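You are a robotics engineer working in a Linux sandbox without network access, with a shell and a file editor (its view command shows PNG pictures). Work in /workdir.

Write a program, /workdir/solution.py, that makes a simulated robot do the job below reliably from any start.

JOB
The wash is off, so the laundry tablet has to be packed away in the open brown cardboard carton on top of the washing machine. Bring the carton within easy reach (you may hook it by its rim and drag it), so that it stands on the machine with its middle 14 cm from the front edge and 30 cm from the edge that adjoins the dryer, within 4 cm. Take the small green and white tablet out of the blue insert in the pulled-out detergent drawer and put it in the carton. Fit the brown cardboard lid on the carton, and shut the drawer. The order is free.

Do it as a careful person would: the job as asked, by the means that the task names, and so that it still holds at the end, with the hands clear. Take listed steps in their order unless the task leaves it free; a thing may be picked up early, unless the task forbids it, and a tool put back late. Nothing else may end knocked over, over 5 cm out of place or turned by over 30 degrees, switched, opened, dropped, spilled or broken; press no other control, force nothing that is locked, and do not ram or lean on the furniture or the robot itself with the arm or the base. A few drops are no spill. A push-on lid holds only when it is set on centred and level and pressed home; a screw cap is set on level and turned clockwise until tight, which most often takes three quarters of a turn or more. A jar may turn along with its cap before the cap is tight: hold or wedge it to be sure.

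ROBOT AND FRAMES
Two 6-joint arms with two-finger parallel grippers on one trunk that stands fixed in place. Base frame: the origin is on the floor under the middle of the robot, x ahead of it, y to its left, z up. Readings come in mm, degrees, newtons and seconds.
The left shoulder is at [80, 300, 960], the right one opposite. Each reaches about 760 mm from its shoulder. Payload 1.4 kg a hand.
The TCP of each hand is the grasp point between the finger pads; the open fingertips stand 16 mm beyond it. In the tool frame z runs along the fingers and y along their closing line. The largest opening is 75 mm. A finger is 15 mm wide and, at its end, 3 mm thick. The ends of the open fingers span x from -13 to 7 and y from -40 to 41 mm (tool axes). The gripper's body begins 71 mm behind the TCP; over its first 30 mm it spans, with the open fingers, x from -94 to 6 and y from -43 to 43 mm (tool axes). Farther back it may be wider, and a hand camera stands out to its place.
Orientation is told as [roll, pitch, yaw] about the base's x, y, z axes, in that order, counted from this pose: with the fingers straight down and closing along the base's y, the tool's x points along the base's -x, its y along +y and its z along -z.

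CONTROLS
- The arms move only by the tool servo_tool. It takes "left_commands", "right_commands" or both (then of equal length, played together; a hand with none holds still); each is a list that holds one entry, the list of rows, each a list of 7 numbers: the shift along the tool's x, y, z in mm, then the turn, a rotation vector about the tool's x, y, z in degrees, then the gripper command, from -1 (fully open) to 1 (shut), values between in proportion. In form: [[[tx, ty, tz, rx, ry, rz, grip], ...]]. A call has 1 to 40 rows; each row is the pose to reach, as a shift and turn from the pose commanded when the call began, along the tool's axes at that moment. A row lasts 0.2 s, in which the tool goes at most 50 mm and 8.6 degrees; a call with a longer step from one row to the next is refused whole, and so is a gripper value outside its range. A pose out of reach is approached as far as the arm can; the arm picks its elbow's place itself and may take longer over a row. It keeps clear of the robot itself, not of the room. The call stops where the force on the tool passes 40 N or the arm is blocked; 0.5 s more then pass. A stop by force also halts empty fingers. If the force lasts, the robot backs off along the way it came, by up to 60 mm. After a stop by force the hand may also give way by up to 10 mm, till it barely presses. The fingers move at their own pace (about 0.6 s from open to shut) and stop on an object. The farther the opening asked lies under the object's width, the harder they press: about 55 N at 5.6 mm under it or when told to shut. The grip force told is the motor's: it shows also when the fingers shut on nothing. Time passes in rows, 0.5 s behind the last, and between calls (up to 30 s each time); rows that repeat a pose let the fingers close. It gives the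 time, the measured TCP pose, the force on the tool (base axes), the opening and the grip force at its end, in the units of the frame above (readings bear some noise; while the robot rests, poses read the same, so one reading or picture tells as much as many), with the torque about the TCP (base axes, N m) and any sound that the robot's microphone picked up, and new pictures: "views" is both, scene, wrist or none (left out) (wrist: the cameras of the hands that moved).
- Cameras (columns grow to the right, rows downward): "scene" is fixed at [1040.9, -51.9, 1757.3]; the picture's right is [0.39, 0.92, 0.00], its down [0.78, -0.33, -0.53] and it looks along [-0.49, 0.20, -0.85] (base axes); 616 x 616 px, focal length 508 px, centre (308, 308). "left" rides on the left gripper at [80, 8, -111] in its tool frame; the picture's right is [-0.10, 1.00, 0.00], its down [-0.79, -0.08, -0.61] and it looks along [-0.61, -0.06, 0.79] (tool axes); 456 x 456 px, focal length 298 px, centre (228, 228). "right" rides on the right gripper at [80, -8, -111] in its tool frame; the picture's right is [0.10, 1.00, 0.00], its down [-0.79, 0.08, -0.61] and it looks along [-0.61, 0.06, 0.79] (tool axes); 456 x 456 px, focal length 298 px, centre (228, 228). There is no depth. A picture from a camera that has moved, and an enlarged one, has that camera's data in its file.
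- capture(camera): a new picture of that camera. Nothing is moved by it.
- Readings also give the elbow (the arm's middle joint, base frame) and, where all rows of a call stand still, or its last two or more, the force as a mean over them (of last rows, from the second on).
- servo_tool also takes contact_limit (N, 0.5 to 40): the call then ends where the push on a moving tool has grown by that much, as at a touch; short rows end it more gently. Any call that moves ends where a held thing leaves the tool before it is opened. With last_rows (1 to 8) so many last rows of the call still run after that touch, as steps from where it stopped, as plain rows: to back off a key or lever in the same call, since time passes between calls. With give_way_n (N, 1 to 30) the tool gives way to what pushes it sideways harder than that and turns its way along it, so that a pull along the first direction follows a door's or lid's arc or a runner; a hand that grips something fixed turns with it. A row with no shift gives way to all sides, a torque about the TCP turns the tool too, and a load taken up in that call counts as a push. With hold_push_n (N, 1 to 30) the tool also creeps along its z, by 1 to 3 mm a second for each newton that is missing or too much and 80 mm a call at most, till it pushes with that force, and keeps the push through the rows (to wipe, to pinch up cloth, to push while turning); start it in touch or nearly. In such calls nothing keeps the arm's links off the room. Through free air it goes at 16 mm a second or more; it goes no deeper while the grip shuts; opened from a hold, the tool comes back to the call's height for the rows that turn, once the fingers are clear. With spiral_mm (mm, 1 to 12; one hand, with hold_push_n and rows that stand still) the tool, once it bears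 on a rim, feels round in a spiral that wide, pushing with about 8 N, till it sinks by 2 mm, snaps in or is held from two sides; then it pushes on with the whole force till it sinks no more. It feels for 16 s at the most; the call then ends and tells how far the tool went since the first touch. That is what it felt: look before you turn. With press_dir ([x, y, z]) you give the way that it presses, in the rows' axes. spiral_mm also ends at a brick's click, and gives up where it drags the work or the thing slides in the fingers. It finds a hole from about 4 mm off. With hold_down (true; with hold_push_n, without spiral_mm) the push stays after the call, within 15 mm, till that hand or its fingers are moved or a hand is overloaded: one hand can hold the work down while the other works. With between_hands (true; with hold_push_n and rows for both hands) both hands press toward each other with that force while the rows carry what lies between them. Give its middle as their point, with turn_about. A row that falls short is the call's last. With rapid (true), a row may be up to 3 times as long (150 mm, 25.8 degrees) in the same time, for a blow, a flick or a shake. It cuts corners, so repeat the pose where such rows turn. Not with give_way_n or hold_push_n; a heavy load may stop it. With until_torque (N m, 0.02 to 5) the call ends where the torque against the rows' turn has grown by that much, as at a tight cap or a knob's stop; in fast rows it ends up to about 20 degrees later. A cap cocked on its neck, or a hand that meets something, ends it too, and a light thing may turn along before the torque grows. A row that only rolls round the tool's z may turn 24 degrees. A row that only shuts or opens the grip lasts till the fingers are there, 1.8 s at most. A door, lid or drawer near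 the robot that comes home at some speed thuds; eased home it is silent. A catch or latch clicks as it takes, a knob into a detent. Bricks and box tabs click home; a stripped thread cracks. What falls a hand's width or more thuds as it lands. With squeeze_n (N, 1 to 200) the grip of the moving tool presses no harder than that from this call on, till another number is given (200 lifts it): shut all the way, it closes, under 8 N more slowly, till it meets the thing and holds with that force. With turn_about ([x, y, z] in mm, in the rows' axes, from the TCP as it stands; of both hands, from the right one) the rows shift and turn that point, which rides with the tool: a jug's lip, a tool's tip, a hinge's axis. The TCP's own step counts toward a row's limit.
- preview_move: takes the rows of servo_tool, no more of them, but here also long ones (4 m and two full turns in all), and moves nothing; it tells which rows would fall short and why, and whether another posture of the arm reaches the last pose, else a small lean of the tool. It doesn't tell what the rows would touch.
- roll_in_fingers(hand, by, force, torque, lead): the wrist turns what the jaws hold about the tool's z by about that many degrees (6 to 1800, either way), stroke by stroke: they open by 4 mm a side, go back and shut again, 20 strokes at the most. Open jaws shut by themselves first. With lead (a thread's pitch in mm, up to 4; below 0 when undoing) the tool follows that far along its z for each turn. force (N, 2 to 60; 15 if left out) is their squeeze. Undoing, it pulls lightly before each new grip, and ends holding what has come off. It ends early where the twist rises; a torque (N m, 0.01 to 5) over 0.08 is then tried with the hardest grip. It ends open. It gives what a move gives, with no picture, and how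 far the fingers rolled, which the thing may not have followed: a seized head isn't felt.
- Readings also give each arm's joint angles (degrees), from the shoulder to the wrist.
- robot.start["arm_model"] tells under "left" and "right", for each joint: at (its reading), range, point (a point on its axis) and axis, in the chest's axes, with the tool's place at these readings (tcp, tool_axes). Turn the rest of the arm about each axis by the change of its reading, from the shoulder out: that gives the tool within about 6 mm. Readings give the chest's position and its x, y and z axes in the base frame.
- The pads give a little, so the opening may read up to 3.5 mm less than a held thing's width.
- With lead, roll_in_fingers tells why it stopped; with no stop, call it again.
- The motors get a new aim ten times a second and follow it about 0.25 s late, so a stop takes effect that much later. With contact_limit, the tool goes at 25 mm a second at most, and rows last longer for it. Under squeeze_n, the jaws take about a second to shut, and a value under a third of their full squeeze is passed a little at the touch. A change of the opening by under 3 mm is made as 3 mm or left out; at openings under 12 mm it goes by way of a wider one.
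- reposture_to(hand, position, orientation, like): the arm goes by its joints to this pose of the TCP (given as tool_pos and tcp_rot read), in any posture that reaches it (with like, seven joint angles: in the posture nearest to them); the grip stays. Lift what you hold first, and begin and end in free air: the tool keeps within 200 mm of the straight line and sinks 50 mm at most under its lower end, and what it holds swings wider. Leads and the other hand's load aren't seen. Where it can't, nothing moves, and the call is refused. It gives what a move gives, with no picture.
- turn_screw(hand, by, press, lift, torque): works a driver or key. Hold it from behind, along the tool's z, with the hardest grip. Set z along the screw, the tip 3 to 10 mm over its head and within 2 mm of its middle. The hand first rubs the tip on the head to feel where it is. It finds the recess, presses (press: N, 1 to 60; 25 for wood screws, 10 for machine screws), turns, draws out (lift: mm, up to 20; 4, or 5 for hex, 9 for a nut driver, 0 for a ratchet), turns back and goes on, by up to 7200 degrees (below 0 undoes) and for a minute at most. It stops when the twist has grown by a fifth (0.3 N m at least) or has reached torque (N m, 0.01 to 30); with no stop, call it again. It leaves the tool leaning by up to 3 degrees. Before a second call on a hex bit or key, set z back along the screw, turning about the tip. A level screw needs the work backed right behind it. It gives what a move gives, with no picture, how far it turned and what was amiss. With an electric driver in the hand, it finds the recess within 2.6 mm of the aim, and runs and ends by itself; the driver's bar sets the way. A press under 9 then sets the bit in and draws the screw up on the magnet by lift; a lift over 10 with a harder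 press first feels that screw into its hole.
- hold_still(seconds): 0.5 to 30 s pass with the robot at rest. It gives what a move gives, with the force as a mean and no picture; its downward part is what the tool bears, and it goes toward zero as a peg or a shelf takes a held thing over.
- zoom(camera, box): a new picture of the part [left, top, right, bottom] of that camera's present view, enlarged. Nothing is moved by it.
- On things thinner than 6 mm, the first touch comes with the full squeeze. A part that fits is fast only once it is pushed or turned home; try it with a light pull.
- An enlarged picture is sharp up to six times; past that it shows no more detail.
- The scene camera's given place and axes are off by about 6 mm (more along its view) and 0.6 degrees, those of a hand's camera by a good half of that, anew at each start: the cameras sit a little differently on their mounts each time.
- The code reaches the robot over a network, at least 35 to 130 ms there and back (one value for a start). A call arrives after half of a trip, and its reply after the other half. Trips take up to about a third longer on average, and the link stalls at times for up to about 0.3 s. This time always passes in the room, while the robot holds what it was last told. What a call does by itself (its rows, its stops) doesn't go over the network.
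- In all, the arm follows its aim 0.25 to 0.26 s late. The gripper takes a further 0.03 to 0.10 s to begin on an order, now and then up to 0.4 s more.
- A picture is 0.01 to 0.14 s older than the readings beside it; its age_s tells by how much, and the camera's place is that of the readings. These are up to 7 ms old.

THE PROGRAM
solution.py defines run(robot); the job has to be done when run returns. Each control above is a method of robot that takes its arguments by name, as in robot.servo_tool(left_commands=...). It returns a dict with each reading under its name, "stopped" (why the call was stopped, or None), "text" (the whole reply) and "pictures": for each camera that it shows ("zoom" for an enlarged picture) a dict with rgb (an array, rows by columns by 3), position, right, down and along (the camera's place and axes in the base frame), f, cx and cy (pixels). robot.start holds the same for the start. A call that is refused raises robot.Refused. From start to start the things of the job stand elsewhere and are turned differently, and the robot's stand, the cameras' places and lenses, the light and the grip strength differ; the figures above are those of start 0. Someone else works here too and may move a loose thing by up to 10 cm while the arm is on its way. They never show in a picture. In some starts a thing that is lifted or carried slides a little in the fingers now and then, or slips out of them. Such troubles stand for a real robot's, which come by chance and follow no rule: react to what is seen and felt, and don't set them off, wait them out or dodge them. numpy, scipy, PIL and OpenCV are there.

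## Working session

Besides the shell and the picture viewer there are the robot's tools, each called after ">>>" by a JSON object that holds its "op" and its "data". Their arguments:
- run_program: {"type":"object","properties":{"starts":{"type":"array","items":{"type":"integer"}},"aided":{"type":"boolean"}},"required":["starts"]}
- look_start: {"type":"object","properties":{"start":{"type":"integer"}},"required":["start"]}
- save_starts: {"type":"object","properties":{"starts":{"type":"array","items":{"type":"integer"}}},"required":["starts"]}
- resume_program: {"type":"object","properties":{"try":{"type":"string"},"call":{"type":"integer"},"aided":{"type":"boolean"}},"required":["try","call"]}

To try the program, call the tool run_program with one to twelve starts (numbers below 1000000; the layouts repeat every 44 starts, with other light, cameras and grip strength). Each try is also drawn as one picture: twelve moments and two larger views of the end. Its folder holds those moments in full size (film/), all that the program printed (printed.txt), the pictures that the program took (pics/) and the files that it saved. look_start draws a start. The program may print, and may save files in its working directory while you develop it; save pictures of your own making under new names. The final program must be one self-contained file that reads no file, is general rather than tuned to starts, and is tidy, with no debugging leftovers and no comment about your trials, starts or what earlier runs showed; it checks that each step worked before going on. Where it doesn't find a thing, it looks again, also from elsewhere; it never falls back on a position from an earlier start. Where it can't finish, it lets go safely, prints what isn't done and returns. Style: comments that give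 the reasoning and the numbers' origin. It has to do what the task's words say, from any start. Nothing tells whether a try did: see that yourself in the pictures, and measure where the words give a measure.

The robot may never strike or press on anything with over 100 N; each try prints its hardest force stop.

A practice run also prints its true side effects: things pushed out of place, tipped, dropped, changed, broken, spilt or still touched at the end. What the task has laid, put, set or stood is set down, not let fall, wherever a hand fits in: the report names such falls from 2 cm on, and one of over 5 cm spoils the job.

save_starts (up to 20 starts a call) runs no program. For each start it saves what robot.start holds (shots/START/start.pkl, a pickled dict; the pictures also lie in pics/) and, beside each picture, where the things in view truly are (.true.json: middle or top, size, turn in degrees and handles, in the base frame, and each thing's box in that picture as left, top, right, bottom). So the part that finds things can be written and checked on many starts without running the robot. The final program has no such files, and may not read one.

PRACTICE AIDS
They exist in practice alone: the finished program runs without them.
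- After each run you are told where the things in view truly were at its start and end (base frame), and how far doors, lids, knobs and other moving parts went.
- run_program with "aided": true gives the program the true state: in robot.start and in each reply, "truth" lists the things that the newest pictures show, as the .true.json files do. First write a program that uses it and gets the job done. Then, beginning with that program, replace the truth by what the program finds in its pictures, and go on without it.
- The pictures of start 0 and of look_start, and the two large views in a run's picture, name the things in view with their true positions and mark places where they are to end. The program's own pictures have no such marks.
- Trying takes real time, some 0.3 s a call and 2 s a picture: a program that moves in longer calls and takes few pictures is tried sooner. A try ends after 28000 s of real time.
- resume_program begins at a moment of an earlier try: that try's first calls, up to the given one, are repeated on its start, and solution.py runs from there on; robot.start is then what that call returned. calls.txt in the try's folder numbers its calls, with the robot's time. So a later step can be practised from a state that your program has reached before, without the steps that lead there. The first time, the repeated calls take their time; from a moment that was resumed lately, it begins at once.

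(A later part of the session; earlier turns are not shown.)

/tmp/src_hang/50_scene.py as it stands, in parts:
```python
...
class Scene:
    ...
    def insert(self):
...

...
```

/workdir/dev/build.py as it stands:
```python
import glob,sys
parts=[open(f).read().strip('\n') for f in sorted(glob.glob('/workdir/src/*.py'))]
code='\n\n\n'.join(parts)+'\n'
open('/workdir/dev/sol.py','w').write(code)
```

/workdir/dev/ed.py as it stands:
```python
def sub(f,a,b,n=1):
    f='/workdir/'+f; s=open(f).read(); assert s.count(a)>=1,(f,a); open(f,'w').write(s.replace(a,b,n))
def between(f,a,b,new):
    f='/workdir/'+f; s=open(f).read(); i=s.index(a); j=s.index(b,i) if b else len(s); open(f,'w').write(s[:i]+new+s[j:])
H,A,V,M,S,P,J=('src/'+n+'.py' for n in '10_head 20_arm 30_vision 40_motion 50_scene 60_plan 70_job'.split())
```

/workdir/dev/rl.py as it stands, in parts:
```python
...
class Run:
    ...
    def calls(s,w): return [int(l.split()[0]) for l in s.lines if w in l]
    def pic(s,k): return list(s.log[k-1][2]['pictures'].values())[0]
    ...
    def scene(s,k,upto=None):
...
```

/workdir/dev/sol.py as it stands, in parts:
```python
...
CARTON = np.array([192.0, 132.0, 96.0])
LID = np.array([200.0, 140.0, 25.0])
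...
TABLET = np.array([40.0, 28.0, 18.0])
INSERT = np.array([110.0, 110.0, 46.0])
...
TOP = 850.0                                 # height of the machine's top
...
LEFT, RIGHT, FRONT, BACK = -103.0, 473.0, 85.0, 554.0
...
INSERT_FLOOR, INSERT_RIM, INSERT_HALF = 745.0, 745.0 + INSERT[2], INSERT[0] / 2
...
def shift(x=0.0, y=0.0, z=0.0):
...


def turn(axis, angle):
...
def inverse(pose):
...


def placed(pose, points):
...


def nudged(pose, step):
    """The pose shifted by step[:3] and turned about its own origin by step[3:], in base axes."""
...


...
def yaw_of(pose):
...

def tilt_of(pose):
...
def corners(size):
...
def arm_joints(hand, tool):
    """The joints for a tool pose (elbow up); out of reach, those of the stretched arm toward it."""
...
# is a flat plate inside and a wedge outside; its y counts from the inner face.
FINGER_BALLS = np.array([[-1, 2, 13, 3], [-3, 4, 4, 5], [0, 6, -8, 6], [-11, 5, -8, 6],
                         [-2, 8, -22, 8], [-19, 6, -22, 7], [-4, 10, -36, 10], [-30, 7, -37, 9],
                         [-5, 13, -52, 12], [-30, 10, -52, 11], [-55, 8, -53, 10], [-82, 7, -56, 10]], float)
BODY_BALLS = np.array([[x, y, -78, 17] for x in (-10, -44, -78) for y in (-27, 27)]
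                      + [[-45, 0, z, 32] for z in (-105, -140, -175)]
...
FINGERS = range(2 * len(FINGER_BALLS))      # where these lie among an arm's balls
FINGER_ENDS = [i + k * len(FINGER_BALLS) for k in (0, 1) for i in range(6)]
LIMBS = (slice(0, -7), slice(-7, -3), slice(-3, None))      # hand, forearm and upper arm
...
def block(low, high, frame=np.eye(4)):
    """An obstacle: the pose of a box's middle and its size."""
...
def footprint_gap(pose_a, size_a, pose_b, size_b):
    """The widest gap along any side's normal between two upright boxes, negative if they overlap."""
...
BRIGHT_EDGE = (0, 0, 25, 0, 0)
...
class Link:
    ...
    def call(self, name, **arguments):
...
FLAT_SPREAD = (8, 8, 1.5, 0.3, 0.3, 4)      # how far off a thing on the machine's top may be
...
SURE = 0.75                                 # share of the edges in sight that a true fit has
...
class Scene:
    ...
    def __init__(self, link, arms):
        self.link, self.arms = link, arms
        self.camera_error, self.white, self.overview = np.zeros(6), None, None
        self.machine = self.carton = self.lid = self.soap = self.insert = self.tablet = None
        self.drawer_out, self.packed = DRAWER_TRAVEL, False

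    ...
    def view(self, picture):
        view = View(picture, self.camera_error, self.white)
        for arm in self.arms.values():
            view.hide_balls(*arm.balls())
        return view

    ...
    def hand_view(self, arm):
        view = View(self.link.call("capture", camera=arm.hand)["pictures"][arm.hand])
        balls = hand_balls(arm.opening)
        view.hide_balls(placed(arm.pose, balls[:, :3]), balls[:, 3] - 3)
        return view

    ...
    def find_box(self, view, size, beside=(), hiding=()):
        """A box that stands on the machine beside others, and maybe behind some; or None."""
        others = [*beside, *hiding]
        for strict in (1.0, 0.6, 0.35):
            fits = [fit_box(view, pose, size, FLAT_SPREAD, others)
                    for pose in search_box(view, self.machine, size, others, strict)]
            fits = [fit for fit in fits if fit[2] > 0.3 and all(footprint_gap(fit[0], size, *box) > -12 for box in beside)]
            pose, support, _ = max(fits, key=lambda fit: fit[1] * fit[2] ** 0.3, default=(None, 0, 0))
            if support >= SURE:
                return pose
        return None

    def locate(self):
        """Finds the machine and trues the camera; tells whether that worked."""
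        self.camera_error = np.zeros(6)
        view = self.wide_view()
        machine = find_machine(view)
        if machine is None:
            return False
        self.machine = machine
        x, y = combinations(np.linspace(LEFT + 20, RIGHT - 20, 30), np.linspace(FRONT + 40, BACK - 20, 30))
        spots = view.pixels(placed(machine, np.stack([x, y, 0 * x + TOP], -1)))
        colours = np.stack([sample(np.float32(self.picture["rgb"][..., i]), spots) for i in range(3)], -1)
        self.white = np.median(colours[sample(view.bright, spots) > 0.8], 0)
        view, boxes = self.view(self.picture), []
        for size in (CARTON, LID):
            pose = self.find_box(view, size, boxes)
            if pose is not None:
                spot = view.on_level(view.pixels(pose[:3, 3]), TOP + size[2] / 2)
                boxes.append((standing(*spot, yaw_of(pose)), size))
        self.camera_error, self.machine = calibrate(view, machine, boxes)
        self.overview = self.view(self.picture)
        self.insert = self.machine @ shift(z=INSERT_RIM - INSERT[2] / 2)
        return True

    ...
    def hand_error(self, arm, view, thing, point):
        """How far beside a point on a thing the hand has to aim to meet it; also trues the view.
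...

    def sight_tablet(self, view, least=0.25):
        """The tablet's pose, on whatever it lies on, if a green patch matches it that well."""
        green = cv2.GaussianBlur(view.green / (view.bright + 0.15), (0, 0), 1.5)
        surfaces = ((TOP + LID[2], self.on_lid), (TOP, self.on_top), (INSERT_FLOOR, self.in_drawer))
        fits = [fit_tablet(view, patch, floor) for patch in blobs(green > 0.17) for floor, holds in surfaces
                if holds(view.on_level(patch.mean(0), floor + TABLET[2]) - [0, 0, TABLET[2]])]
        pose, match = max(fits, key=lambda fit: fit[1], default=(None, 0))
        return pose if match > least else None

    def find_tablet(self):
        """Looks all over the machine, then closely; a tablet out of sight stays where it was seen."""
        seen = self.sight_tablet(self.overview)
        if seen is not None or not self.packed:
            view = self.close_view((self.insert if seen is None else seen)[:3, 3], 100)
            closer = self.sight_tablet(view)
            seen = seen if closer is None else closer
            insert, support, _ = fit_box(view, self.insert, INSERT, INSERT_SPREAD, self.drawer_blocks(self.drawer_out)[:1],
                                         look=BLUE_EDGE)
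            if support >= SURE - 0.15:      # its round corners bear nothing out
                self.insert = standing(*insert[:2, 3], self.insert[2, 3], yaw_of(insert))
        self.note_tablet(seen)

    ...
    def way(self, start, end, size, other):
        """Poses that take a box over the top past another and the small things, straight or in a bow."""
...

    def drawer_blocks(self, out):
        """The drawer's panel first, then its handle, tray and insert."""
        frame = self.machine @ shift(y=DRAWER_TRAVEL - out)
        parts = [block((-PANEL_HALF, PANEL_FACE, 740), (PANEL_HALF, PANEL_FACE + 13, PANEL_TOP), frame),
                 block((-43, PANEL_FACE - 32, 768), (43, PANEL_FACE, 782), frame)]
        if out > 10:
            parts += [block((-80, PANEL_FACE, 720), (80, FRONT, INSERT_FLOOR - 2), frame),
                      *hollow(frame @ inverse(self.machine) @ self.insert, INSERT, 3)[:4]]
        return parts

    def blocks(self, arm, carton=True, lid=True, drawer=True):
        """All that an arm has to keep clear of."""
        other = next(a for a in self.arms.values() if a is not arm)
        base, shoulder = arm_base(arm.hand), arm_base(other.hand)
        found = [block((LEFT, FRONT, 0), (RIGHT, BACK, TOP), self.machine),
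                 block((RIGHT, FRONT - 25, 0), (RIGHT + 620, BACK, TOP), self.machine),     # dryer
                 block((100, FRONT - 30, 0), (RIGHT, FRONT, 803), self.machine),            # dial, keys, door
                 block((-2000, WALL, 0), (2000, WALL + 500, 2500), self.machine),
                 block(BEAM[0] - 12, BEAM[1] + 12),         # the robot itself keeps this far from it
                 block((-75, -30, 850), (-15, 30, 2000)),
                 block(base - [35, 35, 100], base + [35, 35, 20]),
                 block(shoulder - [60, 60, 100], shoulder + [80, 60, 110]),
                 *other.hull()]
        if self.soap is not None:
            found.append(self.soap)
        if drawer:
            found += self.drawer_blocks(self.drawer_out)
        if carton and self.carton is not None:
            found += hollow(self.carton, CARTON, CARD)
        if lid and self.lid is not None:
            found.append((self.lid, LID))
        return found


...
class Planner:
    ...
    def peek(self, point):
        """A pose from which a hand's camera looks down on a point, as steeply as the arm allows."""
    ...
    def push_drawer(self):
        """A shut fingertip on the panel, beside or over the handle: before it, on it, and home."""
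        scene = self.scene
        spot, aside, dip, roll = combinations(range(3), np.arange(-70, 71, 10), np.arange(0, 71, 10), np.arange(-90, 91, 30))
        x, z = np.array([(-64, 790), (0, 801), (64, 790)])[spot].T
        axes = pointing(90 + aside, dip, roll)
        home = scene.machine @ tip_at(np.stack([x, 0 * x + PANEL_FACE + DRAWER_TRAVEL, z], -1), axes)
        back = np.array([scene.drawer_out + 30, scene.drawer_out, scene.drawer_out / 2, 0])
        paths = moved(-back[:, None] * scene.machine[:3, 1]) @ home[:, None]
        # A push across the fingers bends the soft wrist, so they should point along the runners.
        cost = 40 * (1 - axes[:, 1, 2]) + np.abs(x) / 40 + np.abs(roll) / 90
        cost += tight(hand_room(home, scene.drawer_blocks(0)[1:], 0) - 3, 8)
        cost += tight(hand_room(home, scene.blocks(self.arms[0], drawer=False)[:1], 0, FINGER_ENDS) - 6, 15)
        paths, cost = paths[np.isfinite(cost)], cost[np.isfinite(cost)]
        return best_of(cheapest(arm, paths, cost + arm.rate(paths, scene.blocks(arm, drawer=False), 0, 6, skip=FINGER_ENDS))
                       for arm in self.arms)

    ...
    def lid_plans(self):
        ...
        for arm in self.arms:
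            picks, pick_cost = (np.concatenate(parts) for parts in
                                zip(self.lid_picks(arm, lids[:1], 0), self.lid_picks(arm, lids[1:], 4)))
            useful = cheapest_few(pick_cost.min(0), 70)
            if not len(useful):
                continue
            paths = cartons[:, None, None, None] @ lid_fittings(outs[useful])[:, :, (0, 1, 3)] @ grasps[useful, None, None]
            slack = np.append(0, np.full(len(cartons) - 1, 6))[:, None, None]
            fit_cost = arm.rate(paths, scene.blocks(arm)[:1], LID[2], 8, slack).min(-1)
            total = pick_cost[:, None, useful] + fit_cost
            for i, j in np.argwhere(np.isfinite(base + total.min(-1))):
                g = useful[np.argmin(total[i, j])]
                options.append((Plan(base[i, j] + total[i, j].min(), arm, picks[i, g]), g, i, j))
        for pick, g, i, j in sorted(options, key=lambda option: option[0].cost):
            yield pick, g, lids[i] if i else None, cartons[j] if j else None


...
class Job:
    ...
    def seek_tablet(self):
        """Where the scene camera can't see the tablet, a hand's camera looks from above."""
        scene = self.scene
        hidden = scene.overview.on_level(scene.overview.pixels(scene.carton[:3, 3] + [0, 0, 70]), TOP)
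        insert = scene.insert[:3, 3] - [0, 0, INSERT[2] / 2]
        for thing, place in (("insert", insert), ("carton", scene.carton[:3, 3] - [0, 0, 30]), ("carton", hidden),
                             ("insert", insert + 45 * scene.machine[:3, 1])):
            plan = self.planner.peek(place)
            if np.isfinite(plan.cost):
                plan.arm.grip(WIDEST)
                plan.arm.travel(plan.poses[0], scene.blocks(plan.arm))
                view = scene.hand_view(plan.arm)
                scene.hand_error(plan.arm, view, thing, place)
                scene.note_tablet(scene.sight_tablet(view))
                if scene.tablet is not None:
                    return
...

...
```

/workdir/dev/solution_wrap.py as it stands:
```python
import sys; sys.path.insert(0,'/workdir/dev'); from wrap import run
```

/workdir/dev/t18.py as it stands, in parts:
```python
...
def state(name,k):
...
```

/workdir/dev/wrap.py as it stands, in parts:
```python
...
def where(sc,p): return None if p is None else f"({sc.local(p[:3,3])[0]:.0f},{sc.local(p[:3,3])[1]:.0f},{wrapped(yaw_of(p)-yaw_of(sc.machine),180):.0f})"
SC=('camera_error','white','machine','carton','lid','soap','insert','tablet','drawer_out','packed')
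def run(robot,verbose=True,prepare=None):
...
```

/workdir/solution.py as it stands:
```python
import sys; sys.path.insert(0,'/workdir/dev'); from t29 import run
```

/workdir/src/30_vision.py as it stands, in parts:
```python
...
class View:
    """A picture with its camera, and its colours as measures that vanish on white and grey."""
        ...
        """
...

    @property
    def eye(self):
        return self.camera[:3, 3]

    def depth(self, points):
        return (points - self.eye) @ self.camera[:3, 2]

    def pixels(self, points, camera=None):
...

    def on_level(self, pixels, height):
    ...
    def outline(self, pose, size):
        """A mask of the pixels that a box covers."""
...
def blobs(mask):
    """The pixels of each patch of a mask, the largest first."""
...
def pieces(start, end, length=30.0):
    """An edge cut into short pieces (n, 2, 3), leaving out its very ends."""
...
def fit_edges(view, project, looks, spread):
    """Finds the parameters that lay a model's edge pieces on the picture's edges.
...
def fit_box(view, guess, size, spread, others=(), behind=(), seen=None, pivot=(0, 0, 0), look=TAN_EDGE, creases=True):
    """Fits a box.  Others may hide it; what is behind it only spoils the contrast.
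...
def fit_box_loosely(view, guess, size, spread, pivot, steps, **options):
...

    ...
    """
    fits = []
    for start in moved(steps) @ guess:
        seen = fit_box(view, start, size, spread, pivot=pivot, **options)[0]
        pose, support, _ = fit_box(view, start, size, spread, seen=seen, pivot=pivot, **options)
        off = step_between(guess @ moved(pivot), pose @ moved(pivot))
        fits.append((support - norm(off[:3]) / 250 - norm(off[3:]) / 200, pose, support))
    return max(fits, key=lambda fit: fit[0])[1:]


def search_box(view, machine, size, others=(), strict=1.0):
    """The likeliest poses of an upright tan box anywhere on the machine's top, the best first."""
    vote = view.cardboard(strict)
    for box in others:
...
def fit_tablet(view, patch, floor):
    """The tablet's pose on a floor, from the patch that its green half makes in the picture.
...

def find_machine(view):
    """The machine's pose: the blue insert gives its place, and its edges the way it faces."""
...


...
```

View /workdir/dev/v.png

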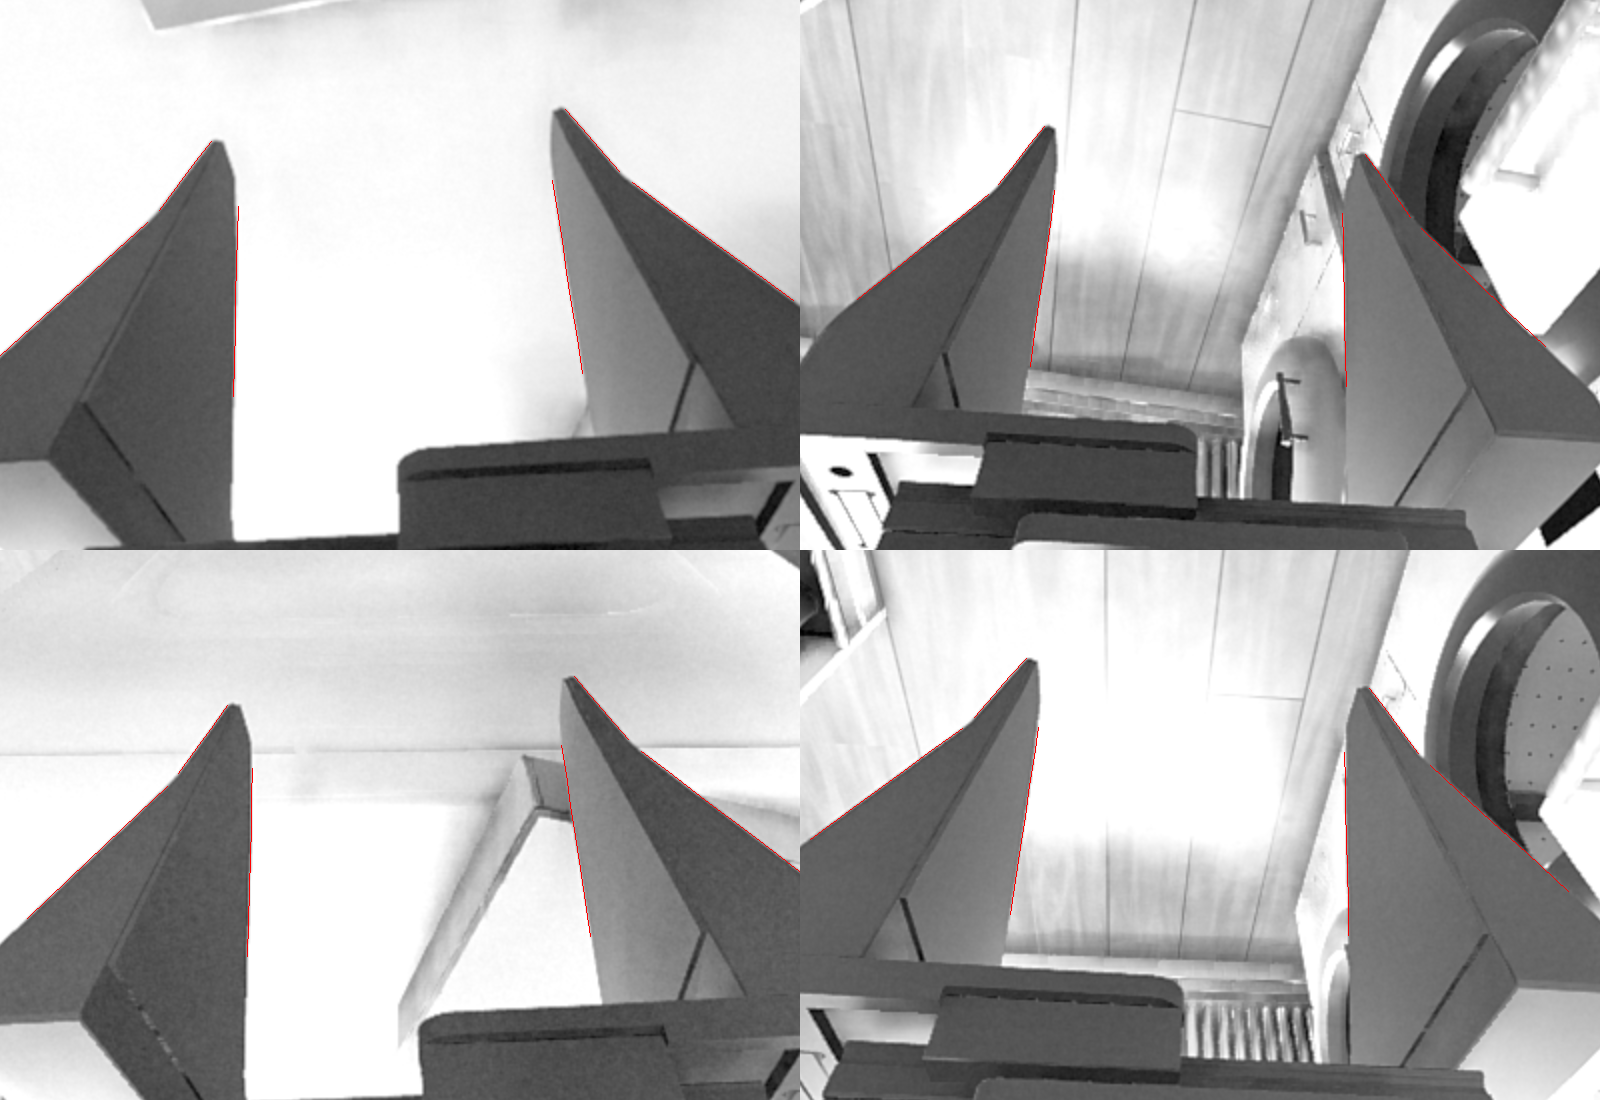

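```bash
cd /workdir/dev; cat > e1.py <<'E'
from ed import *
between(A,'FINGER_BALLS = ','BODY_BALLS =','''FINGER_BALLS = np.array([[3, 2, 13, 3], [-4, 2, 13, 3], [2, 3, 4, 5], [-8, 3, 4, 5], [1, 5, -8, 6], [-14, 5, -8, 6],
                         [-1, 7, -22, 8], [-22, 6, -22, 7], [-3, 10, -36, 10], [-31, 7, -37, 9],
                         [-4, 13, -52, 12], [-30, 10, -52, 11], [-55, 8, -53, 10], [-82, 7, -56, 10]], float)
''')
sub(A,'for i in range(6)]','for i in range(8)]')
sub(V,'''def find_machine(view):''','''def find_mount(view, tool, gap):
    """The true pose of a hand's camera in the tool's frame, by the outline of the dark, open fingers.

    That outline is the mean over many pictures: a finger's slanted inner edge and its outer one.
    """
    lines = (((-35.6, 0, -28.5), (-7.8, 0, 12.5)), ((7, 2.3, 15.5), (7.3, 7.1, -13.1)),
             ((7.3, 7.1, -13.1), (8.3, 20.8, -48.5)))
    finger = np.concatenate([pieces(a, b, 9) for a, b in lines]) + [0, gap / 2, 0]
    ends = placed(tool, np.concatenate([finger, finger[:, ::-1] * [1, -1, 1]]))
    error, support = fit_edges(view, lambda step: view.pixels(ends, nudged(view.camera, step)),
                               np.tile(-np.array(BRIGHT_EDGE), (len(ends), 1)), [3.5] * 3 + [0.35] * 3)
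    return inverse(tool) @ nudged(view.camera, error * (support.mean() > 0.6))


def find_machine(view):''')
sub(S,'''        view = View(self.link.call("capture", camera=arm.hand)["pictures"][arm.hand])
''','''        """The first picture, taken with the fingers open and empty, tells how the camera sits."""
        view = View(self.link.call("capture", camera=arm.hand)["pictures"][arm.hand])
        if arm.hand not in self.mounts:
            self.mounts[arm.hand] = find_mount(view, arm.pose, arm.opening)
        view.camera = arm.pose @ self.mounts[arm.hand]
''')
sub(S,'self.camera_error, self.white, self.overview = np.zeros(6), None, None','self.camera_error, self.mounts = np.zeros(6), {}\n        self.picture = self.overview = self.white = None')
sub(J,'''        for arm in self.arms.values():
            joints = arm_joints(arm.hand, arm.aim)''','''        for arm in self.arms.values():
            scene.hand_view(arm)
            joints = arm_joints(arm.hand, arm.aim)''')
between(S,'        for strict in (1.0, 0.6, 0.35):','    def locate','''        fits = []
        for strict in (1.0, 0.6, 0.35):
            fits += [fit_box(view, pose, size, FLAT_SPREAD, others)
                     for pose in search_box(view, self.machine, size, others, strict)]
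            fits = [fit for fit in fits if fit[2] > 0.3 and all(footprint_gap(fit[0], size, *box) > -12 for box in beside)]
            pose, support, _ = max(fits, key=lambda fit: fit[1] * fit[2] ** 0.3, default=(None, 0, 0))
            if support >= SURE:
                return pose
        # A third of the first box's outline may be lost against the other one, tan on tan.
        return pose if support >= SURE - 0.17 and not others else None

''')
between(S,'    def sight_tablet(','    def find_tablet(','''    def sight_tablet(self, view, least=0.25):
        """The tablet's pose, on whatever it lies on, if a patch matches it that well."""
        green, blue = (cv2.GaussianBlur(image / (view.bright + 0.15), (0, 0), 1.5) for image in (view.green, view.blue))
        surfaces = ((TOP + LID[2], self.on_lid), (TOP, self.on_top), (INSERT_FLOOR, self.in_drawer))
        fits = [fit_tablet(view, patch, floor) for patch in blobs(green > 0.17) for floor, holds in surfaces
                if holds(view.on_level(patch.mean(0), floor + TABLET[2]) - [0, 0, TABLET[2]])]
        if not any(match > least for _, match in fits):
            # Fallen back upside down, it shows as white in the blue, where no rim or panel is in the way.
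            inside = view.outline(self.insert @ shift(z=INSERT[2] / 2), (INSERT - 16) * [1, 1, 0]) & (view.cover > 1e5)
            for pose, size in (self.drawer_blocks(self.drawer_out)[0], self.body):
                inside &= ~view.outline(pose, size + 8)
            fits = [fit_tablet(view, patch, INSERT_FLOOR) for patch in blobs(inside & (blue < 0.12))]
            fits = [(pose @ turn("x", 180), match) for pose, match in fits if match > 0.25]
        pose, match = max(fits, key=lambda fit: fit[1], default=(None, 0))
        return pose if match > least else None

''')
sub(S,'''    def drawer_blocks(self, out):''','''    @property
    def body(self):
        return block((LEFT, FRONT, 0), (RIGHT, BACK, TOP), self.machine)

    def drawer_blocks(self, out):''')
sub(S,'found = [block((LEFT, FRONT, 0), (RIGHT, BACK, TOP), self.machine),','found = [self.body,')
sub(P,'scene.blocks(self.arms[0], drawer=False)[:1]','[scene.body]')
sub(P,'scene.blocks(arm)[:1]','[scene.body]')
between(J,'        hidden = scene.overview.on_level','            plan = self.planner.peek(place)','''        view, insert = scene.overview, scene.insert[:3, 3] - [0, 0, INSERT[2] / 2]
        rim = sorted(placed(scene.carton, corners(CARTON)[1::2]), key=view.depth)
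        behind = [("carton", view.on_level(view.pixels(corner), TOP)) for corner in rim[1:]]
        for thing, place in (("insert", insert), ("carton", scene.carton[:3, 3] - [0, 0, 30]), *behind,
                             ("insert", insert + 45 * scene.machine[:3, 1])):
''')
sub('dev/wrap.py',"SC=('camera_error',","SC=('mounts','camera_error',")
E
python3 e1.py; python3 build.py; cat > e2.py <<'E'
from t18 import *
r,j=state('035_start117',51); sc=j.scene
print(sc.sight_tablet(sc.view(r.pic(50))), sc.sight_tablet(sc.view(r.pic(47))))
for name in ('035_start117','035_start124'):
  r,j=state(name,52); sc=j.scene
  for k in r.calls('seek_tablet.hand_view')[:4]:
    j.link.readings=next(x for n,_,x in r.log[:k][::-1] if n=='servo_tool'); arm=j.arms[r.log[k-1][1]['camera']]
    j.link.call=lambda *a,**kw: r.log[k-1][2]
    v=sc.hand_view(arm); sc.hand_error(arm,v,'insert',sc.insert[:3,3]); t=sc.sight_tablet(v); print(k,None if t is None else (t[:3,3],yaw_of(t),tilt_of(t)))
E
python3 e2.py; (OMP_NUM_THREADS=1 python3 plansim.py 'range(0,44,2)' > ps0.txt 2>&1 & OMP_NUM_THREADS=1 python3 plansim.py 'range(1,44,2)' > ps1.txt 2>&1; wait); grep FAIL ps?.txt; cat ps?.txt | grep -o "pick w[0-9+]* . c[0-9]*" | sed 's/.* c//' | sort -n | tr '\n' ' '; echo; cat ps?.txt | grep -o "LID . c[0-9]*" | sed 's/.* c//' | sort -n | tr '\n' ' '; echo; cat ps?.txt | awk -F'|' '{print NF-1}' | sort -n | uniq -c
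```

```text
None None
fix insert 0.9 [ 5. -4. -1.]
53 (array([486.19, 288.33, 754.  ]), np.float64(68.0), np.float64(180.0))
fix insert 0.0 [0. 0. 0.]
56 None
fix insert 0.0 [0. 0. 0.]
59 None
fix insert 0.83 [ 6. -3.  1.]
62 (array([487.17, 289.63, 754.  ]), np.float64(66.0), np.float64(180.0))
fix insert 0.94 [-3.  6. -5.]
54 None
fix insert 0.0 [-0. -0.  0.]
57 None
fix insert 0.0 [-0. -0.  0.]
60 None
fix insert 0.92 [-2.  4. -0.]
63 None
8 8 8 9 9 9 9 9 9 10 10 10 10 10 10 10 10 10 10 10 10 10 10 10 10 10 10 10 10 11 12 14 14 15 15 15 15 15 15 20 20 20 20 20 
2 4 5 5 5 5 6 6 7 7 7 7 7 8 8 8 9 10 10 10 11 12 12 13 13 13 14 14 16 18 18 18 22 24 28 29 30 36 37 39 47 55 81 125 
     16 5
     18 6
      9 7
      1 8
```

```bash
cd /workdir/dev; cat > e1.py <<'E'
from ed import *
sub(S,'        if not any(match > least for _, match in fits):','        if not (self.packed or any(match > least for _, match in fits)):')
E
python3 e1.py; python3 build.py; grep -hE "LID . c([3-9][0-9]|1[0-9][0-9]) " ps?.txt | cut -c1-600; cp solution_wrap.py ../solution.py
```

```text
6 6s carton(328,453,-19) lid(7,309,13) M[404. -58.] | drag 11 (197,465,-19) l c2 dip33 q[16, -23, 16] | pick w40+20 l c10 dip76 q[46, 10, -45] put l c9 dip58 q[40, 16, -72] | drawer r c6 dip30 q[-12, 49, -42] v0.87 | slide 11 (10,144,13) l c3 dip78 q[47, -3, 13] | slide 11 (-57,220,10) l c3 dip78 q[51, 2, -7] | slide 11 (-57,430,15) l c0 dip78 q[45, 4, -18] | drag 11 (165,241,-46) l c1 dip57 q[42, -13, 21] | LID r c39 dip12 q[-53, 23, -95] off 19 G[-85. -67.] fit1 N0/14/1/14
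22 5s carton(223,453,35) lid(-23,388,-86) M[404. 142.] | drag 11 (165,236,35) l c2 dip39 q[19, 2, -1] | pick w28+26 l c8 dip76 q[41, 14, -103] put l c6 dip65 q[39, -1, -21] | drawer r c2 dip10 q[-52, 33, 23] v0.97 | slide 11 (-67,430,-86) l c0 dip78 q[50, 1, -4] | drag 11 (165,236,46) l c1 dip63 q[46, 8, -16] | LID l c30 dip12 q[-77, -43, -79] off 7 G[-88. -67.] fit8 N2/1/inf/15
36 4s carton(363,379,31) lid(26,327,47) M[404. -58.] | drag 11 (197,241,31) l c6 dip27 q[11, 27, -15] | pick w40+20 l c10 dip76 q[46, 10, -45] put l c6 dip58 q[42, -17, 29] | drawer r c6 dip30 q[-12, 49, -42] v0.87 | slide 11 (-57,370,47) l c0 dip78 q[48, 1, -3] | drag 11 (165,241,31) l c1 dip57 q[47, -22, 38] | LID r c36 dip12 q[-60, 27, -96] off 15 G[-98.   2.] fit3 N0/5/2/inf
21 4s carton(354,466,88) lid(78,343,-60) M[468. 315.] | drag 11 (261,367,-62) l c4 dip33 q[16, -10, 7] | pick w40+20 l c9 dip88 q[44, 1, -39] put l c7 dip52 q[30, 10, -14] | drawer r c15 dip0 q[-45, 52, 0] v0.87 | slide 11 (10,134,-60) l c1 dip78 q[50, -3, 16] | drag 11 (179,215,-34) l c2 dip51 q[33, 5, -7] | drag 11 (175,239,-31) l c1 dip69 q[54, -6, 15] | LID l c37 dip12 q[-53, 65, 63] off 7 G[ 87. -67.] fit9 N4/40/2/11
23 3s carton(308,484,-88) lid(-17,416,45) M[404.  42.] | drag 11 (165,239,-88) l c4 dip27 q[7, -10, 5] | pick w40+20 l c9 dip88 q[48, 1, -34] put l c3 dip58 q[30, 0, 0] | drawer r c3 dip20 q[-44, 36, -15] v0.93 | drag 11 (165,239,27) l c1 dip57 q[40, 6, -9] | LID r c47 dip12 q[-23, 18, -94] off 12 G[ 98. -41.] fit0 N0/6/3/inf
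27 3s carton(191,404,72) lid(-21,338,81) M[468. 315.] | pick w40+20 l c9 dip88 q[44, 1, -39] put l c3 dip58 q[36, -17, 29] | drawer r c15 dip0 q[-45, 52, 0] v0.87 | slide 11 (50,124,81) l c3 dip78 q[45, -5, 22] | drag 11 (221,239,-63) l c2 dip39 q[7, -22, 19] | LID l c125 dip12 q[-76, 55, 72] off 44 G[ 86. -67.] fit5 N0/14/4/inf
29 3s carton(252,467,68) lid(31,434,-77) M[468. 315.] | pick w40+20 l c9 dip88 q[44, 1, -39] put l c7 dip52 q[30, -9, 56] | drawer r c15 dip0 q[-45, 52, 0] v0.87 | slide 11 (-10,124,-77) l c4 dip78 q[49, -5, 24] | drag 11 (179,215,-37) l c14 dip21 q[-15, -38, 17] | LID l c81 dip12 q[-79, 54, 73] off 24 G[-88.  67.] fit5 N3/42/1/11
33 3s carton(272,336,-78) lid(75,458,79) M[404. -58.] | drag 11 (165,241,42) l c2 dip33 q[5, 5, -3] | pick w40+20 l c10 dip76 q[46, 10, -45] put l c3 dip58 q[40, -17, 29] | drawer r c6 dip30 q[-12, 49, -42] v0.87 | slide 11 (-67,250,79) l c0 dip78 q[55, -3, 14] | LID r c55 dip12 q[-66, 56, -108] off 13 G[ 97. -58.] fit3 N0/11/1/34
```

>>> {"op": "run_program", "data": {"starts": [138,153,155,161,165,168,154,137,146,134], "aided": true}}

```text
start 138: the program ran to its end; ended at 268 s after 191 calls; force stops 0; side effects: none; picture: runs/036_start138/film.png
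truly, at the start (base frame, mm): keepsake box middle [732.0, 395.0, 898.0], turned -19.0 degrees; washing machine top top [590.0, 260.0, 850.0], turned -90.0 degrees; laundry tablet middle [404.0, -58.0, 754.0], turned -90.0 degrees; keepsake box lid middle [411.0, 251.0, 862.0], turned 13.0 degrees; washing machine detergent drawer middle [404.0, -83.0, 763.0], slid to 170.0 (shut 0.0, open 170.0); detergent insert middle [404.0, -58.0, 766.0], turned 0.0 degrees; washing machine programme dial middle [582.0, 19.0, 779.0], turned to 0.0 degrees (shut 0.0, open 300.0)
truly, at the end (base frame, mm): keepsake box middle [587.0, 181.0, 898.0], turned -49.0 degrees; keepsake box lid middle [589.0, 181.0, 936.0], turned -49.0 degrees; washing machine detergent drawer middle [404.0, 87.0, 763.0], slid to -0.0 (shut 0.0, open 170.0)
truly, parts that move: washing machine detergent drawer slides from 0 (shut) to 170 (open) mm: 170 at the start, -0 to 170 on the way, -0 at the end; washing machine programme dial turns from 0 (shut) to 300 (open) degrees: 0 at the start, 0 to 0 on the way, 0 at the end; washing machine start key slides from 0 (shut) to 2 (open) mm: -0 at the start, -0 to -0 on the way, -0 at the end; washing machine power key slides from 0 (shut) to 2 (open) mm: -0 at the start, -0 to -0 on the way, -0 at the end; washing machine door turns from 0 (shut) to 125 (open) degrees: 0 at the start, 0 to 0 on the way, 0 at the end
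drag12 pack35 shut66 slide88 drag106 put130 nudge160 press176 end191 <Done.>

start 153: the program ran to its end; ended at 349 s after 230 calls; force stops 0; side effects: none; picture: runs/036_start153/film.png
truly, at the start (base frame, mm): keepsake box middle [389.0, 895.0, 898.0], turned 133.0 degrees; washing machine top top [375.0, 672.0, 850.0], turned -45.0 degrees; laundry tablet middle [468.0, 315.0, 754.0], turned -45.0 degrees; keepsake box lid middle [281.0, 613.0, 862.0], turned -15.0 degrees; washing machine detergent drawer middle [486.0, 297.0, 763.0], slid to 170.0 (shut 0.0, open 170.0); detergent insert middle [468.0, 315.0, 766.0], turned 45.0 degrees; washing machine programme dial middle [540.0, 496.0, 779.0], turned to 0.0 degrees (shut 0.0, open 300.0); washing machine door middle [549.0, 494.0, 510.0], turned to 0.0 degrees (shut 0.0, open 125.0)
truly, at the end (base frame, mm): keepsake box middle [435.0, 619.0, 898.0], turned -164.0 degrees; washing machine top top [375.0, 672.0, 850.0], turned -45.0 degrees; keepsake box lid middle [435.0, 620.0, 936.0], turned 16.0 degrees; washing machine detergent drawer middle [366.0, 418.0, 763.0], slid to -0.0 (shut 0.0, open 170.0)
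truly, parts that move: washing machine detergent drawer slides from 0 (shut) to 170 (open) mm: 170 at the start, -0 to 170 on the way, -0 at the end; washing machine programme dial turns from 0 (shut) to 300 (open) degrees: 0 at the start, 0 to 0 on the way, 0 at the end; washing machine door turns from 0 (shut) to 125 (open) degrees: 0 at the start, 0 to 0 on the way, 0 at the end; washing machine start key slides from 0 (shut) to 2 (open) mm: -0 at the start, -0 to -0 on the way, -0 at the end; washing machine power key slides from 0 (shut) to 2 (open) mm: -0 at the start, -0 to -0 on the way, -0 at the end
drag12 pack33 shut60 slide97 <the lid has been moved> slide105 slide124 drag143 <stopped in row 5 (left hand): the arm was blocked; the commanded pose is now the measured > drag156 put178 nudge204 press218 end230 <Done.>

start 155: the program ran to its end; ended at 271 s after 182 calls; force stops 0; side effects: none; picture: runs/036_start155/film.png
truly, at the start (base frame, mm): keepsake box middle [712.0, 526.0, 898.0], turned -88.0 degrees; washing machine top top [590.0, 360.0, 850.0], turned -90.0 degrees; laundry tablet middle [404.0, 42.0, 754.0], turned -90.0 degrees; keepsake box lid middle [387.0, 458.0, 862.0], turned -135.0 degrees; washing machine detergent drawer middle [404.0, 17.0, 763.0], slid to 170.0 (shut 0.0, open 170.0); washing machine programme dial middle [582.0, 119.0, 779.0], turned to 0.0 degrees (shut 0.0, open 300.0); detergent insert middle [404.0, 42.0, 766.0], turned 0.0 degrees; laundry soap bar middle [810.0, 310.0, 864.0], turned -90.0 degrees; washing machine start key middle [777.0, 127.0, 775.0], slid to -0.0 (shut 0.0, open 2.0)
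truly, at the end (base frame, mm): keepsake box middle [566.0, 284.0, 898.0], turned -165.0 degrees; washing machine top top [590.0, 360.0, 850.0], turned -90.0 degrees; keepsake box lid middle [567.0, 286.0, 936.0], turned -165.0 degrees; washing machine detergent drawer middle [404.0, 187.0, 763.0], slid to -0.0 (shut 0.0, open 170.0)
truly, parts that move: washing machine detergent drawer slides from 0 (shut) to 170 (open) mm: 170 at the start, -0 to 170 on the way, -0 at the end; washing machine programme dial turns from 0 (shut) to 300 (open) degrees: 0 at the start, 0 to 0 on the way, 0 at the end; washing machine start key slides from 0 (shut) to 2 (open) mm: -0 at the start, -0 to -0 on the way, -0 at the end; washing machine power key slides from 0 (shut) to 2 (open) mm: -0 at the start, -0 to -0 on the way, -0 at the end; washing machine door turns from 0 (shut) to 125 (open) degrees: 0 at the start, 0 to 0 on the way, 0 at the end
drag12 pack34 shut62 drag95 put118 nudge154 press170 end182 <Done.>

start 161: the program ran to its end; ended at 274 s after 185 calls; force stops 0; side effects: none; picture: runs/036_start161/film.png
truly, at the start (base frame, mm): keepsake box middle [316.0, 824.0, 898.0], turned -67.0 degrees; washing machine top top [375.0, 672.0, 850.0], turned -45.0 degrees; laundry tablet middle [468.0, 315.0, 754.0], turned -45.0 degrees; keepsake box lid middle [183.0, 644.0, 862.0], turned 148.0 degrees; washing machine detergent drawer middle [486.0, 297.0, 763.0], slid to 170.0 (shut 0.0, open 170.0); detergent insert middle [468.0, 315.0, 766.0], turned 45.0 degrees; washing machine programme dial middle [540.0, 496.0, 779.0], turned to 0.0 degrees (shut 0.0, open 300.0)
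truly, at the end (base frame, mm): keepsake box middle [429.0, 602.0, 898.0], turned 6.0 degrees; washing machine top top [375.0, 672.0, 850.0], turned -45.0 degrees; keepsake box lid middle [430.0, 603.0, 936.0], turned -174.0 degrees; washing machine detergent drawer middle [366.0, 418.0, 763.0], slid to -0.0 (shut 0.0, open 170.0)
truly, parts that move: washing machine detergent drawer slides from 0 (shut) to 170 (open) mm: 170 at the start, -0 to 170 on the way, -0 at the end; washing machine programme dial turns from 0 (shut) to 300 (open) degrees: 0 at the start, 0 to 0 on the way, 0 at the end; washing machine door turns from 0 (shut) to 125 (open) degrees: 0 at the start, 0 to 0 on the way, 0 at the end; washing machine start key slides from 0 (shut) to 2 (open) mm: -0 at the start, -0 to -0 on the way, -0 at the end; washing machine power key slides from 0 (shut) to 2 (open) mm: -0 at the start, -0 to -0 on the way, -0 at the end
pack12 shut43 slide72 drag90 drag110 put131 nudge158 press174 end185 <Done.>

start 165: the program ran to its end; ended at 262 s after 189 calls; force stops 0; side effects: none; picture: runs/036_start165/film.png
truly, at the start (base frame, mm): keepsake box middle [676.0, 278.0, 898.0], turned 102.0 degrees; laundry tablet middle [404.0, -58.0, 754.0], turned -90.0 degrees; keepsake box lid middle [479.0, 400.0, 862.0], turned -101.0 degrees; washing machine detergent drawer middle [404.0, -83.0, 763.0], slid to 170.0 (shut 0.0, open 170.0); detergent insert middle [404.0, -58.0, 766.0], turned 0.0 degrees; washing machine programme dial middle [582.0, 19.0, 779.0], turned to 0.0 degrees (shut 0.0, open 300.0)
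truly, at the end (base frame, mm): keepsake box middle [579.0, 186.0, 898.0], turned 42.0 degrees; keepsake box lid middle [580.0, 187.0, 936.0], turned -138.0 degrees; washing machine detergent drawer middle [404.0, 87.0, 763.0], slid to -0.0 (shut 0.0, open 170.0)
truly, parts that move: washing machine detergent drawer slides from 0 (shut) to 170 (open) mm: 170 at the start, -0 to 170 on the way, -0 at the end; washing machine programme dial turns from 0 (shut) to 300 (open) degrees: 0 at the start, 0 to 0 on the way, 0 at the end; washing machine start key slides from 0 (shut) to 2 (open) mm: -0 at the start, -0 to -0 on the way, -0 at the end; washing machine power key slides from 0 (shut) to 2 (open) mm: -0 at the start, -0 to -0 on the way, -0 at the end; washing machine door turns from 0 (shut) to 125 (open) degrees: 0 at the start, 0 to 0 on the way, 0 at the end
drag12 pack40 shut70 slide105 put130 nudge160 press175 end189 <Done.>

start 168: the program ran to its end; ended at 266 s after 193 calls; force stops 0; side effects: none; picture: runs/036_start168/film.png
truly, at the start (base frame, mm): keepsake box middle [767.0, 321.0, 898.0], turned -149.0 degrees; washing machine top top [590.0, 260.0, 850.0], turned -90.0 degrees; laundry tablet middle [404.0, -58.0, 754.0], turned -90.0 degrees; keepsake box lid middle [430.0, 269.0, 862.0], turned 47.0 degrees; washing machine detergent drawer middle [404.0, -83.0, 763.0], slid to 170.0 (shut 0.0, open 170.0); detergent insert middle [404.0, -58.0, 766.0], turned 0.0 degrees; washing machine programme dial middle [582.0, 19.0, 779.0], turned to 0.0 degrees (shut 0.0, open 300.0)
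truly, at the end (base frame, mm): keepsake box middle [582.0, 174.0, 898.0], turned -147.0 degrees; keepsake box lid middle [583.0, 174.0, 936.0], turned 33.0 degrees; washing machine detergent drawer middle [404.0, 87.0, 763.0], slid to -0.0 (shut 0.0, open 170.0)
truly, parts that move: washing machine detergent drawer slides from 0 (shut) to 170 (open) mm: 170 at the start, -0 to 170 on the way, -0 at the end; washing machine programme dial turns from 0 (shut) to 300 (open) degrees: 0 at the start, 0 to 0 on the way, 0 at the end; washing machine start key slides from 0 (shut) to 2 (open) mm: -0 at the start, -0 to -0 on the way, -0 at the end; washing machine power key slides from 0 (shut) to 2 (open) mm: -0 at the start, -0 to -0 on the way, -0 at the end; washing machine door turns from 0 (shut) to 125 (open) degrees: 0 at the start, 0 to 0 on the way, 0 at the end
drag12 pack29 shut56 slide86 drag105 put131 nudge160 press177 end193 <Done.>

start 154: the program ran to its end; ended at 233 s after 157 calls; force stops 0; side effects: none; picture: runs/036_start154/film.png
truly, at the start (base frame, mm): keepsake box middle [627.0, 595.0, 898.0], turned 35.0 degrees; washing machine top top [590.0, 460.0, 850.0], turned -90.0 degrees; laundry tablet middle [404.0, 142.0, 754.0], turned -90.0 degrees; keepsake box lid middle [381.0, 530.0, 862.0], turned -86.0 degrees; washing machine detergent drawer middle [404.0, 117.0, 763.0], slid to 170.0 (shut 0.0, open 170.0)
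truly, at the end (base frame, mm): keepsake box middle [587.0, 386.0, 898.0], turned 33.0 degrees; keepsake box lid middle [589.0, 385.0, 936.0], turned -147.0 degrees; washing machine detergent drawer middle [404.0, 287.0, 763.0], slid to 0.0 (shut 0.0, open 170.0)
truly, parts that move: washing machine detergent drawer slides from 0 (shut) to 170 (open) mm: 170 at the start, -0 to 170 on the way, 0 at the end; washing machine programme dial turns from 0 (shut) to 300 (open) degrees: 0 at the start, 0 to 0 on the way, 0 at the end; washing machine start key slides from 0 (shut) to 2 (open) mm: -0 at the start, -0 to -0 on the way, -0 at the end; washing machine power key slides from 0 (shut) to 2 (open) mm: -0 at the start, -0 to -0 on the way, -0 at the end; washing machine door turns from 0 (shut) to 125 (open) degrees: 0 at the start, 0 to 0 on the way, 0 at the end
drag12 pack32 shut57 slide80 put98 nudge124 press142 end157 <Done.>

start 137: the program ran to its end; ended at 322 s after 228 calls; force stops 0; side effects: none; picture: runs/036_start137/film.png
truly, at the start (base frame, mm): keepsake box middle [740.0, -496.0, 898.0], turned -141.0 degrees; washing machine top top [686.0, -318.0, 850.0], turned 135.0 degrees; laundry tablet middle [593.0, 38.0, 754.0], turned 135.0 degrees; keepsake box lid middle [874.0, -246.0, 862.0], turned 175.0 degrees; washing machine detergent drawer middle [575.0, 56.0, 763.0], slid to 170.0 (shut 0.0, open 170.0); tumble dryer programme dial middle [170.0, -464.0, 779.0], turned to 0.0 degrees (shut 0.0, open 210.0); laundry soap bar middle [493.0, -436.0, 864.0], turned 135.0 degrees; washing machine power key middle [350.0, -325.0, 775.0], slid to -0.0 (shut 0.0, open 2.0); detergent insert middle [593.0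, 38.0, 766.0], turned -135.0 degrees; washing machine start key middle [389.0, -286.0, 775.0], slid to -0.0 (shut 0.0, open 2.0); tumble dryer cord middle [569.0, -769.0, 781.0]; tumble dryer door middle [74.0, -550.0, 510.0], turned to 0.0 degrees (shut 0.0, open 125.0); tumble dryer plug middle [583.0, -781.0, 1080.0], turned -135.0 degrees; washing machine cord middle [648.0, -703.0, 777.0]
truly, at the end (base frame, mm): keepsake box middle [633.0, -272.0, 898.0], turned -170.0 degrees; keepsake box lid middle [634.0, -273.0, 936.0], turned -170.0 degrees; washing machine detergent drawer middle [695.0, -64.0, 763.0], slid to 0.1 (shut 0.0, open 170.0); tumble dryer programme dial middle [170.0, -464.0, 779.0], turned to 0.0 degrees (shut 0.0, open 210.0); washing machine power key middle [350.0, -325.0, 775.0], slid to -0.0 (shut 0.0, open 2.0); laundry soap bar middle [493.0, -436.0, 864.0], turned 135.0 degrees; washing machine start key middle [389.0, -286.0, 775.0], slid to -0.0 (shut 0.0, open 2.0)
truly, parts that move: washing machine detergent drawer slides from 0 (shut) to 170 (open) mm: 170 at the start, -0 to 170 on the way, 0.1 at the end; tumble dryer programme dial turns from 0 (shut) to 210 (open) degrees: 0 at the start, 0 to 0 on the way, 0 at the end; washing machine power key slides from 0 (shut) to 2 (open) mm: -0 at the start, -0 to -0 on the way, -0 at the end; washing machine start key slides from 0 (shut) to 2 (open) mm: -0 at the start, -0 to -0 on the way, -0 at the end; tumble dryer door turns from 0 (shut) to 125 (open) degrees: 0 at the start, 0 to 0 on the way, 0 at the end; washing machine programme dial turns from 0 (shut) to 300 (open) degrees: 0 at the start, 0 to 0 on the way, 0 at the end; washing machine drum turns from 0 (shut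) to 360 (open) degrees: 0 at the start, 0 to 0 on the way, 0 at the end; washing machine door turns from 0 (shut) to 125 (open) degrees: 0 at the start, 0 to 0 on the way, 0 at the end
slide12 <the finger has slipped on the lid> slide29 <the finger has slipped on the lid> slide45 drag73 pack98 shut128 drag146 put166 nudge198 press214 end228 <Done.>

start 146: the program ran to its end; ended at 50 s after 73 calls; force stops 0; side effects: none; picture: runs/036_start146/film.png
truly, at the start (base frame, mm): keepsake box middle [615.0, -346.0, 898.0], turned -158.0 degrees; washing machine top top [686.0, -318.0, 850.0], turned 135.0 degrees; laundry tablet middle [593.0, 38.0, 754.0], turned 135.0 degrees; keepsake box lid middle [741.0, -141.0, 862.0], turned 161.0 degrees; washing machine detergent drawer middle [575.0, 56.0, 763.0], slid to 170.0 (shut 0.0, open 170.0); laundry soap bar middle [400.0, -343.0, 864.0], turned 135.0 degrees; washing machine power key middle [350.0, -325.0, 775.0], slid to -0.0 (shut 0.0, open 2.0); washing machine start key middle [389.0, -286.0, 775.0], slid to -0.0 (shut 0.0, open 2.0); detergent insert middle [593.0, 38.0, 766.0], turned -135.0 degrees
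truly, at the end (base frame, mm): keepsake box middle [615.0, -346.0, 898.0], turned -158.0 degrees; washing machine top top [686.0, -318.0, 850.0], turned 135.0 degrees; laundry tablet middle [593.0, 38.0, 754.0], turned 135.0 degrees; keepsake box lid middle [741.0, -141.0, 862.0], turned 161.0 degrees; washing machine detergent drawer middle [575.0, 56.0, 763.0], slid to 170.0 (shut 0.0, open 170.0); laundry soap bar middle [400.0, -343.0, 864.0], turned 135.0 degrees; washing machine power key middle [350.0, -325.0, 775.0], slid to -0.0 (shut 0.0, open 2.0); washing machine start key middle [389.0, -286.0, 775.0], slid to -0.0 (shut 0.0, open 2.0)
truly, parts that move: washing machine detergent drawer slides from 0 (shut) to 170 (open) mm: 170 at the start, 170 to 170 on the way, 170 at the end; washing machine power key slides from 0 (shut) to 2 (open) mm: -0 at the start, -0 to -0 on the way, -0 at the end; washing machine start key slides from 0 (shut) to 2 (open) mm: -0 at the start, -0 to -0 on the way, -0 at the end; washing machine programme dial turns from 0 (shut) to 300 (open) degrees: 0 at the start, 0 to 0 on the way, 0 at the end
<the machine with its open drawer isn't to be seen> <the machine with its open drawer isn't to be seen> <the machine with its open drawer isn't to be seen> <the machine with its open drawer isn't to be seen> <the machine with its open drawer isn't to be seen> <the machine with its open drawer isn't to be seen> <the machine with its open drawer isn't to be seen> <the machine with its open drawer isn't to be seen> <the machine with its open drawer isn't to be seen> <the machine with its open drawer isn't to be seen> <the machine with its open drawer isn't to be seen> <the machine with its open drawer isn't to be seen> <the machine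 with its open drawer isn't to be seen> <the machine with its open drawer isn't to be seen> <Not done: the tablet isn't in the carton; the drawer isn't shut; the lid isn't home; the c>

start 134: the program ran to its end; ended at 259 s after 190 calls; force stops 0; side effects: none; picture: runs/036_start134/film.png
truly, at the start (base frame, mm): keepsake box middle [775.0, 249.0, 898.0], turned 143.0 degrees; washing machine top top [740.0, 210.0, 850.0], turned -90.0 degrees; laundry tablet middle [554.0, -108.0, 754.0], turned -90.0 degrees; keepsake box lid middle [519.0, 307.0, 862.0], turned 105.0 degrees; washing machine detergent drawer middle [554.0, -133.0, 763.0], slid to 170.0 (shut 0.0, open 170.0); detergent insert middle [554.0, -108.0, 766.0], turned 0.0 degrees; washing machine programme dial middle [732.0, -31.0, 779.0], turned to 0.0 degrees (shut 0.0, open 300.0)
truly, at the end (base frame, mm): keepsake box middle [733.0, 129.0, 898.0], turned 113.0 degrees; keepsake box lid middle [733.0, 130.0, 936.0], turned 113.0 degrees; washing machine detergent drawer middle [554.0, 37.0, 763.0], slid to -0.0 (shut 0.0, open 170.0)
truly, parts that move: washing machine detergent drawer slides from 0 (shut) to 170 (open) mm: 170 at the start, -0 to 170 on the way, -0 at the end; washing machine programme dial turns from 0 (shut) to 300 (open) degrees: 0 at the start, 0 to 0 on the way, 0 at the end; washing machine start key slides from 0 (shut) to 2 (open) mm: -0 at the start, -0 to -0 on the way, -0 at the end; washing machine power key slides from 0 (shut) to 2 (open) mm: -0 at the start, -0 to -0 on the way, -0 at the end; washing machine drum turns from 0 (shut) to 360 (open) degrees: 0 at the start, 0 to 0 on the way, 0 at the end; washing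 machine door turns from 0 (shut) to 125 (open) degrees: 0 at the start, 0 to 0 on the way, 0 at the end
drag12 pack38 shut70 slide93 drag113 put132 nudge162 press176 end190 <Done.>
```

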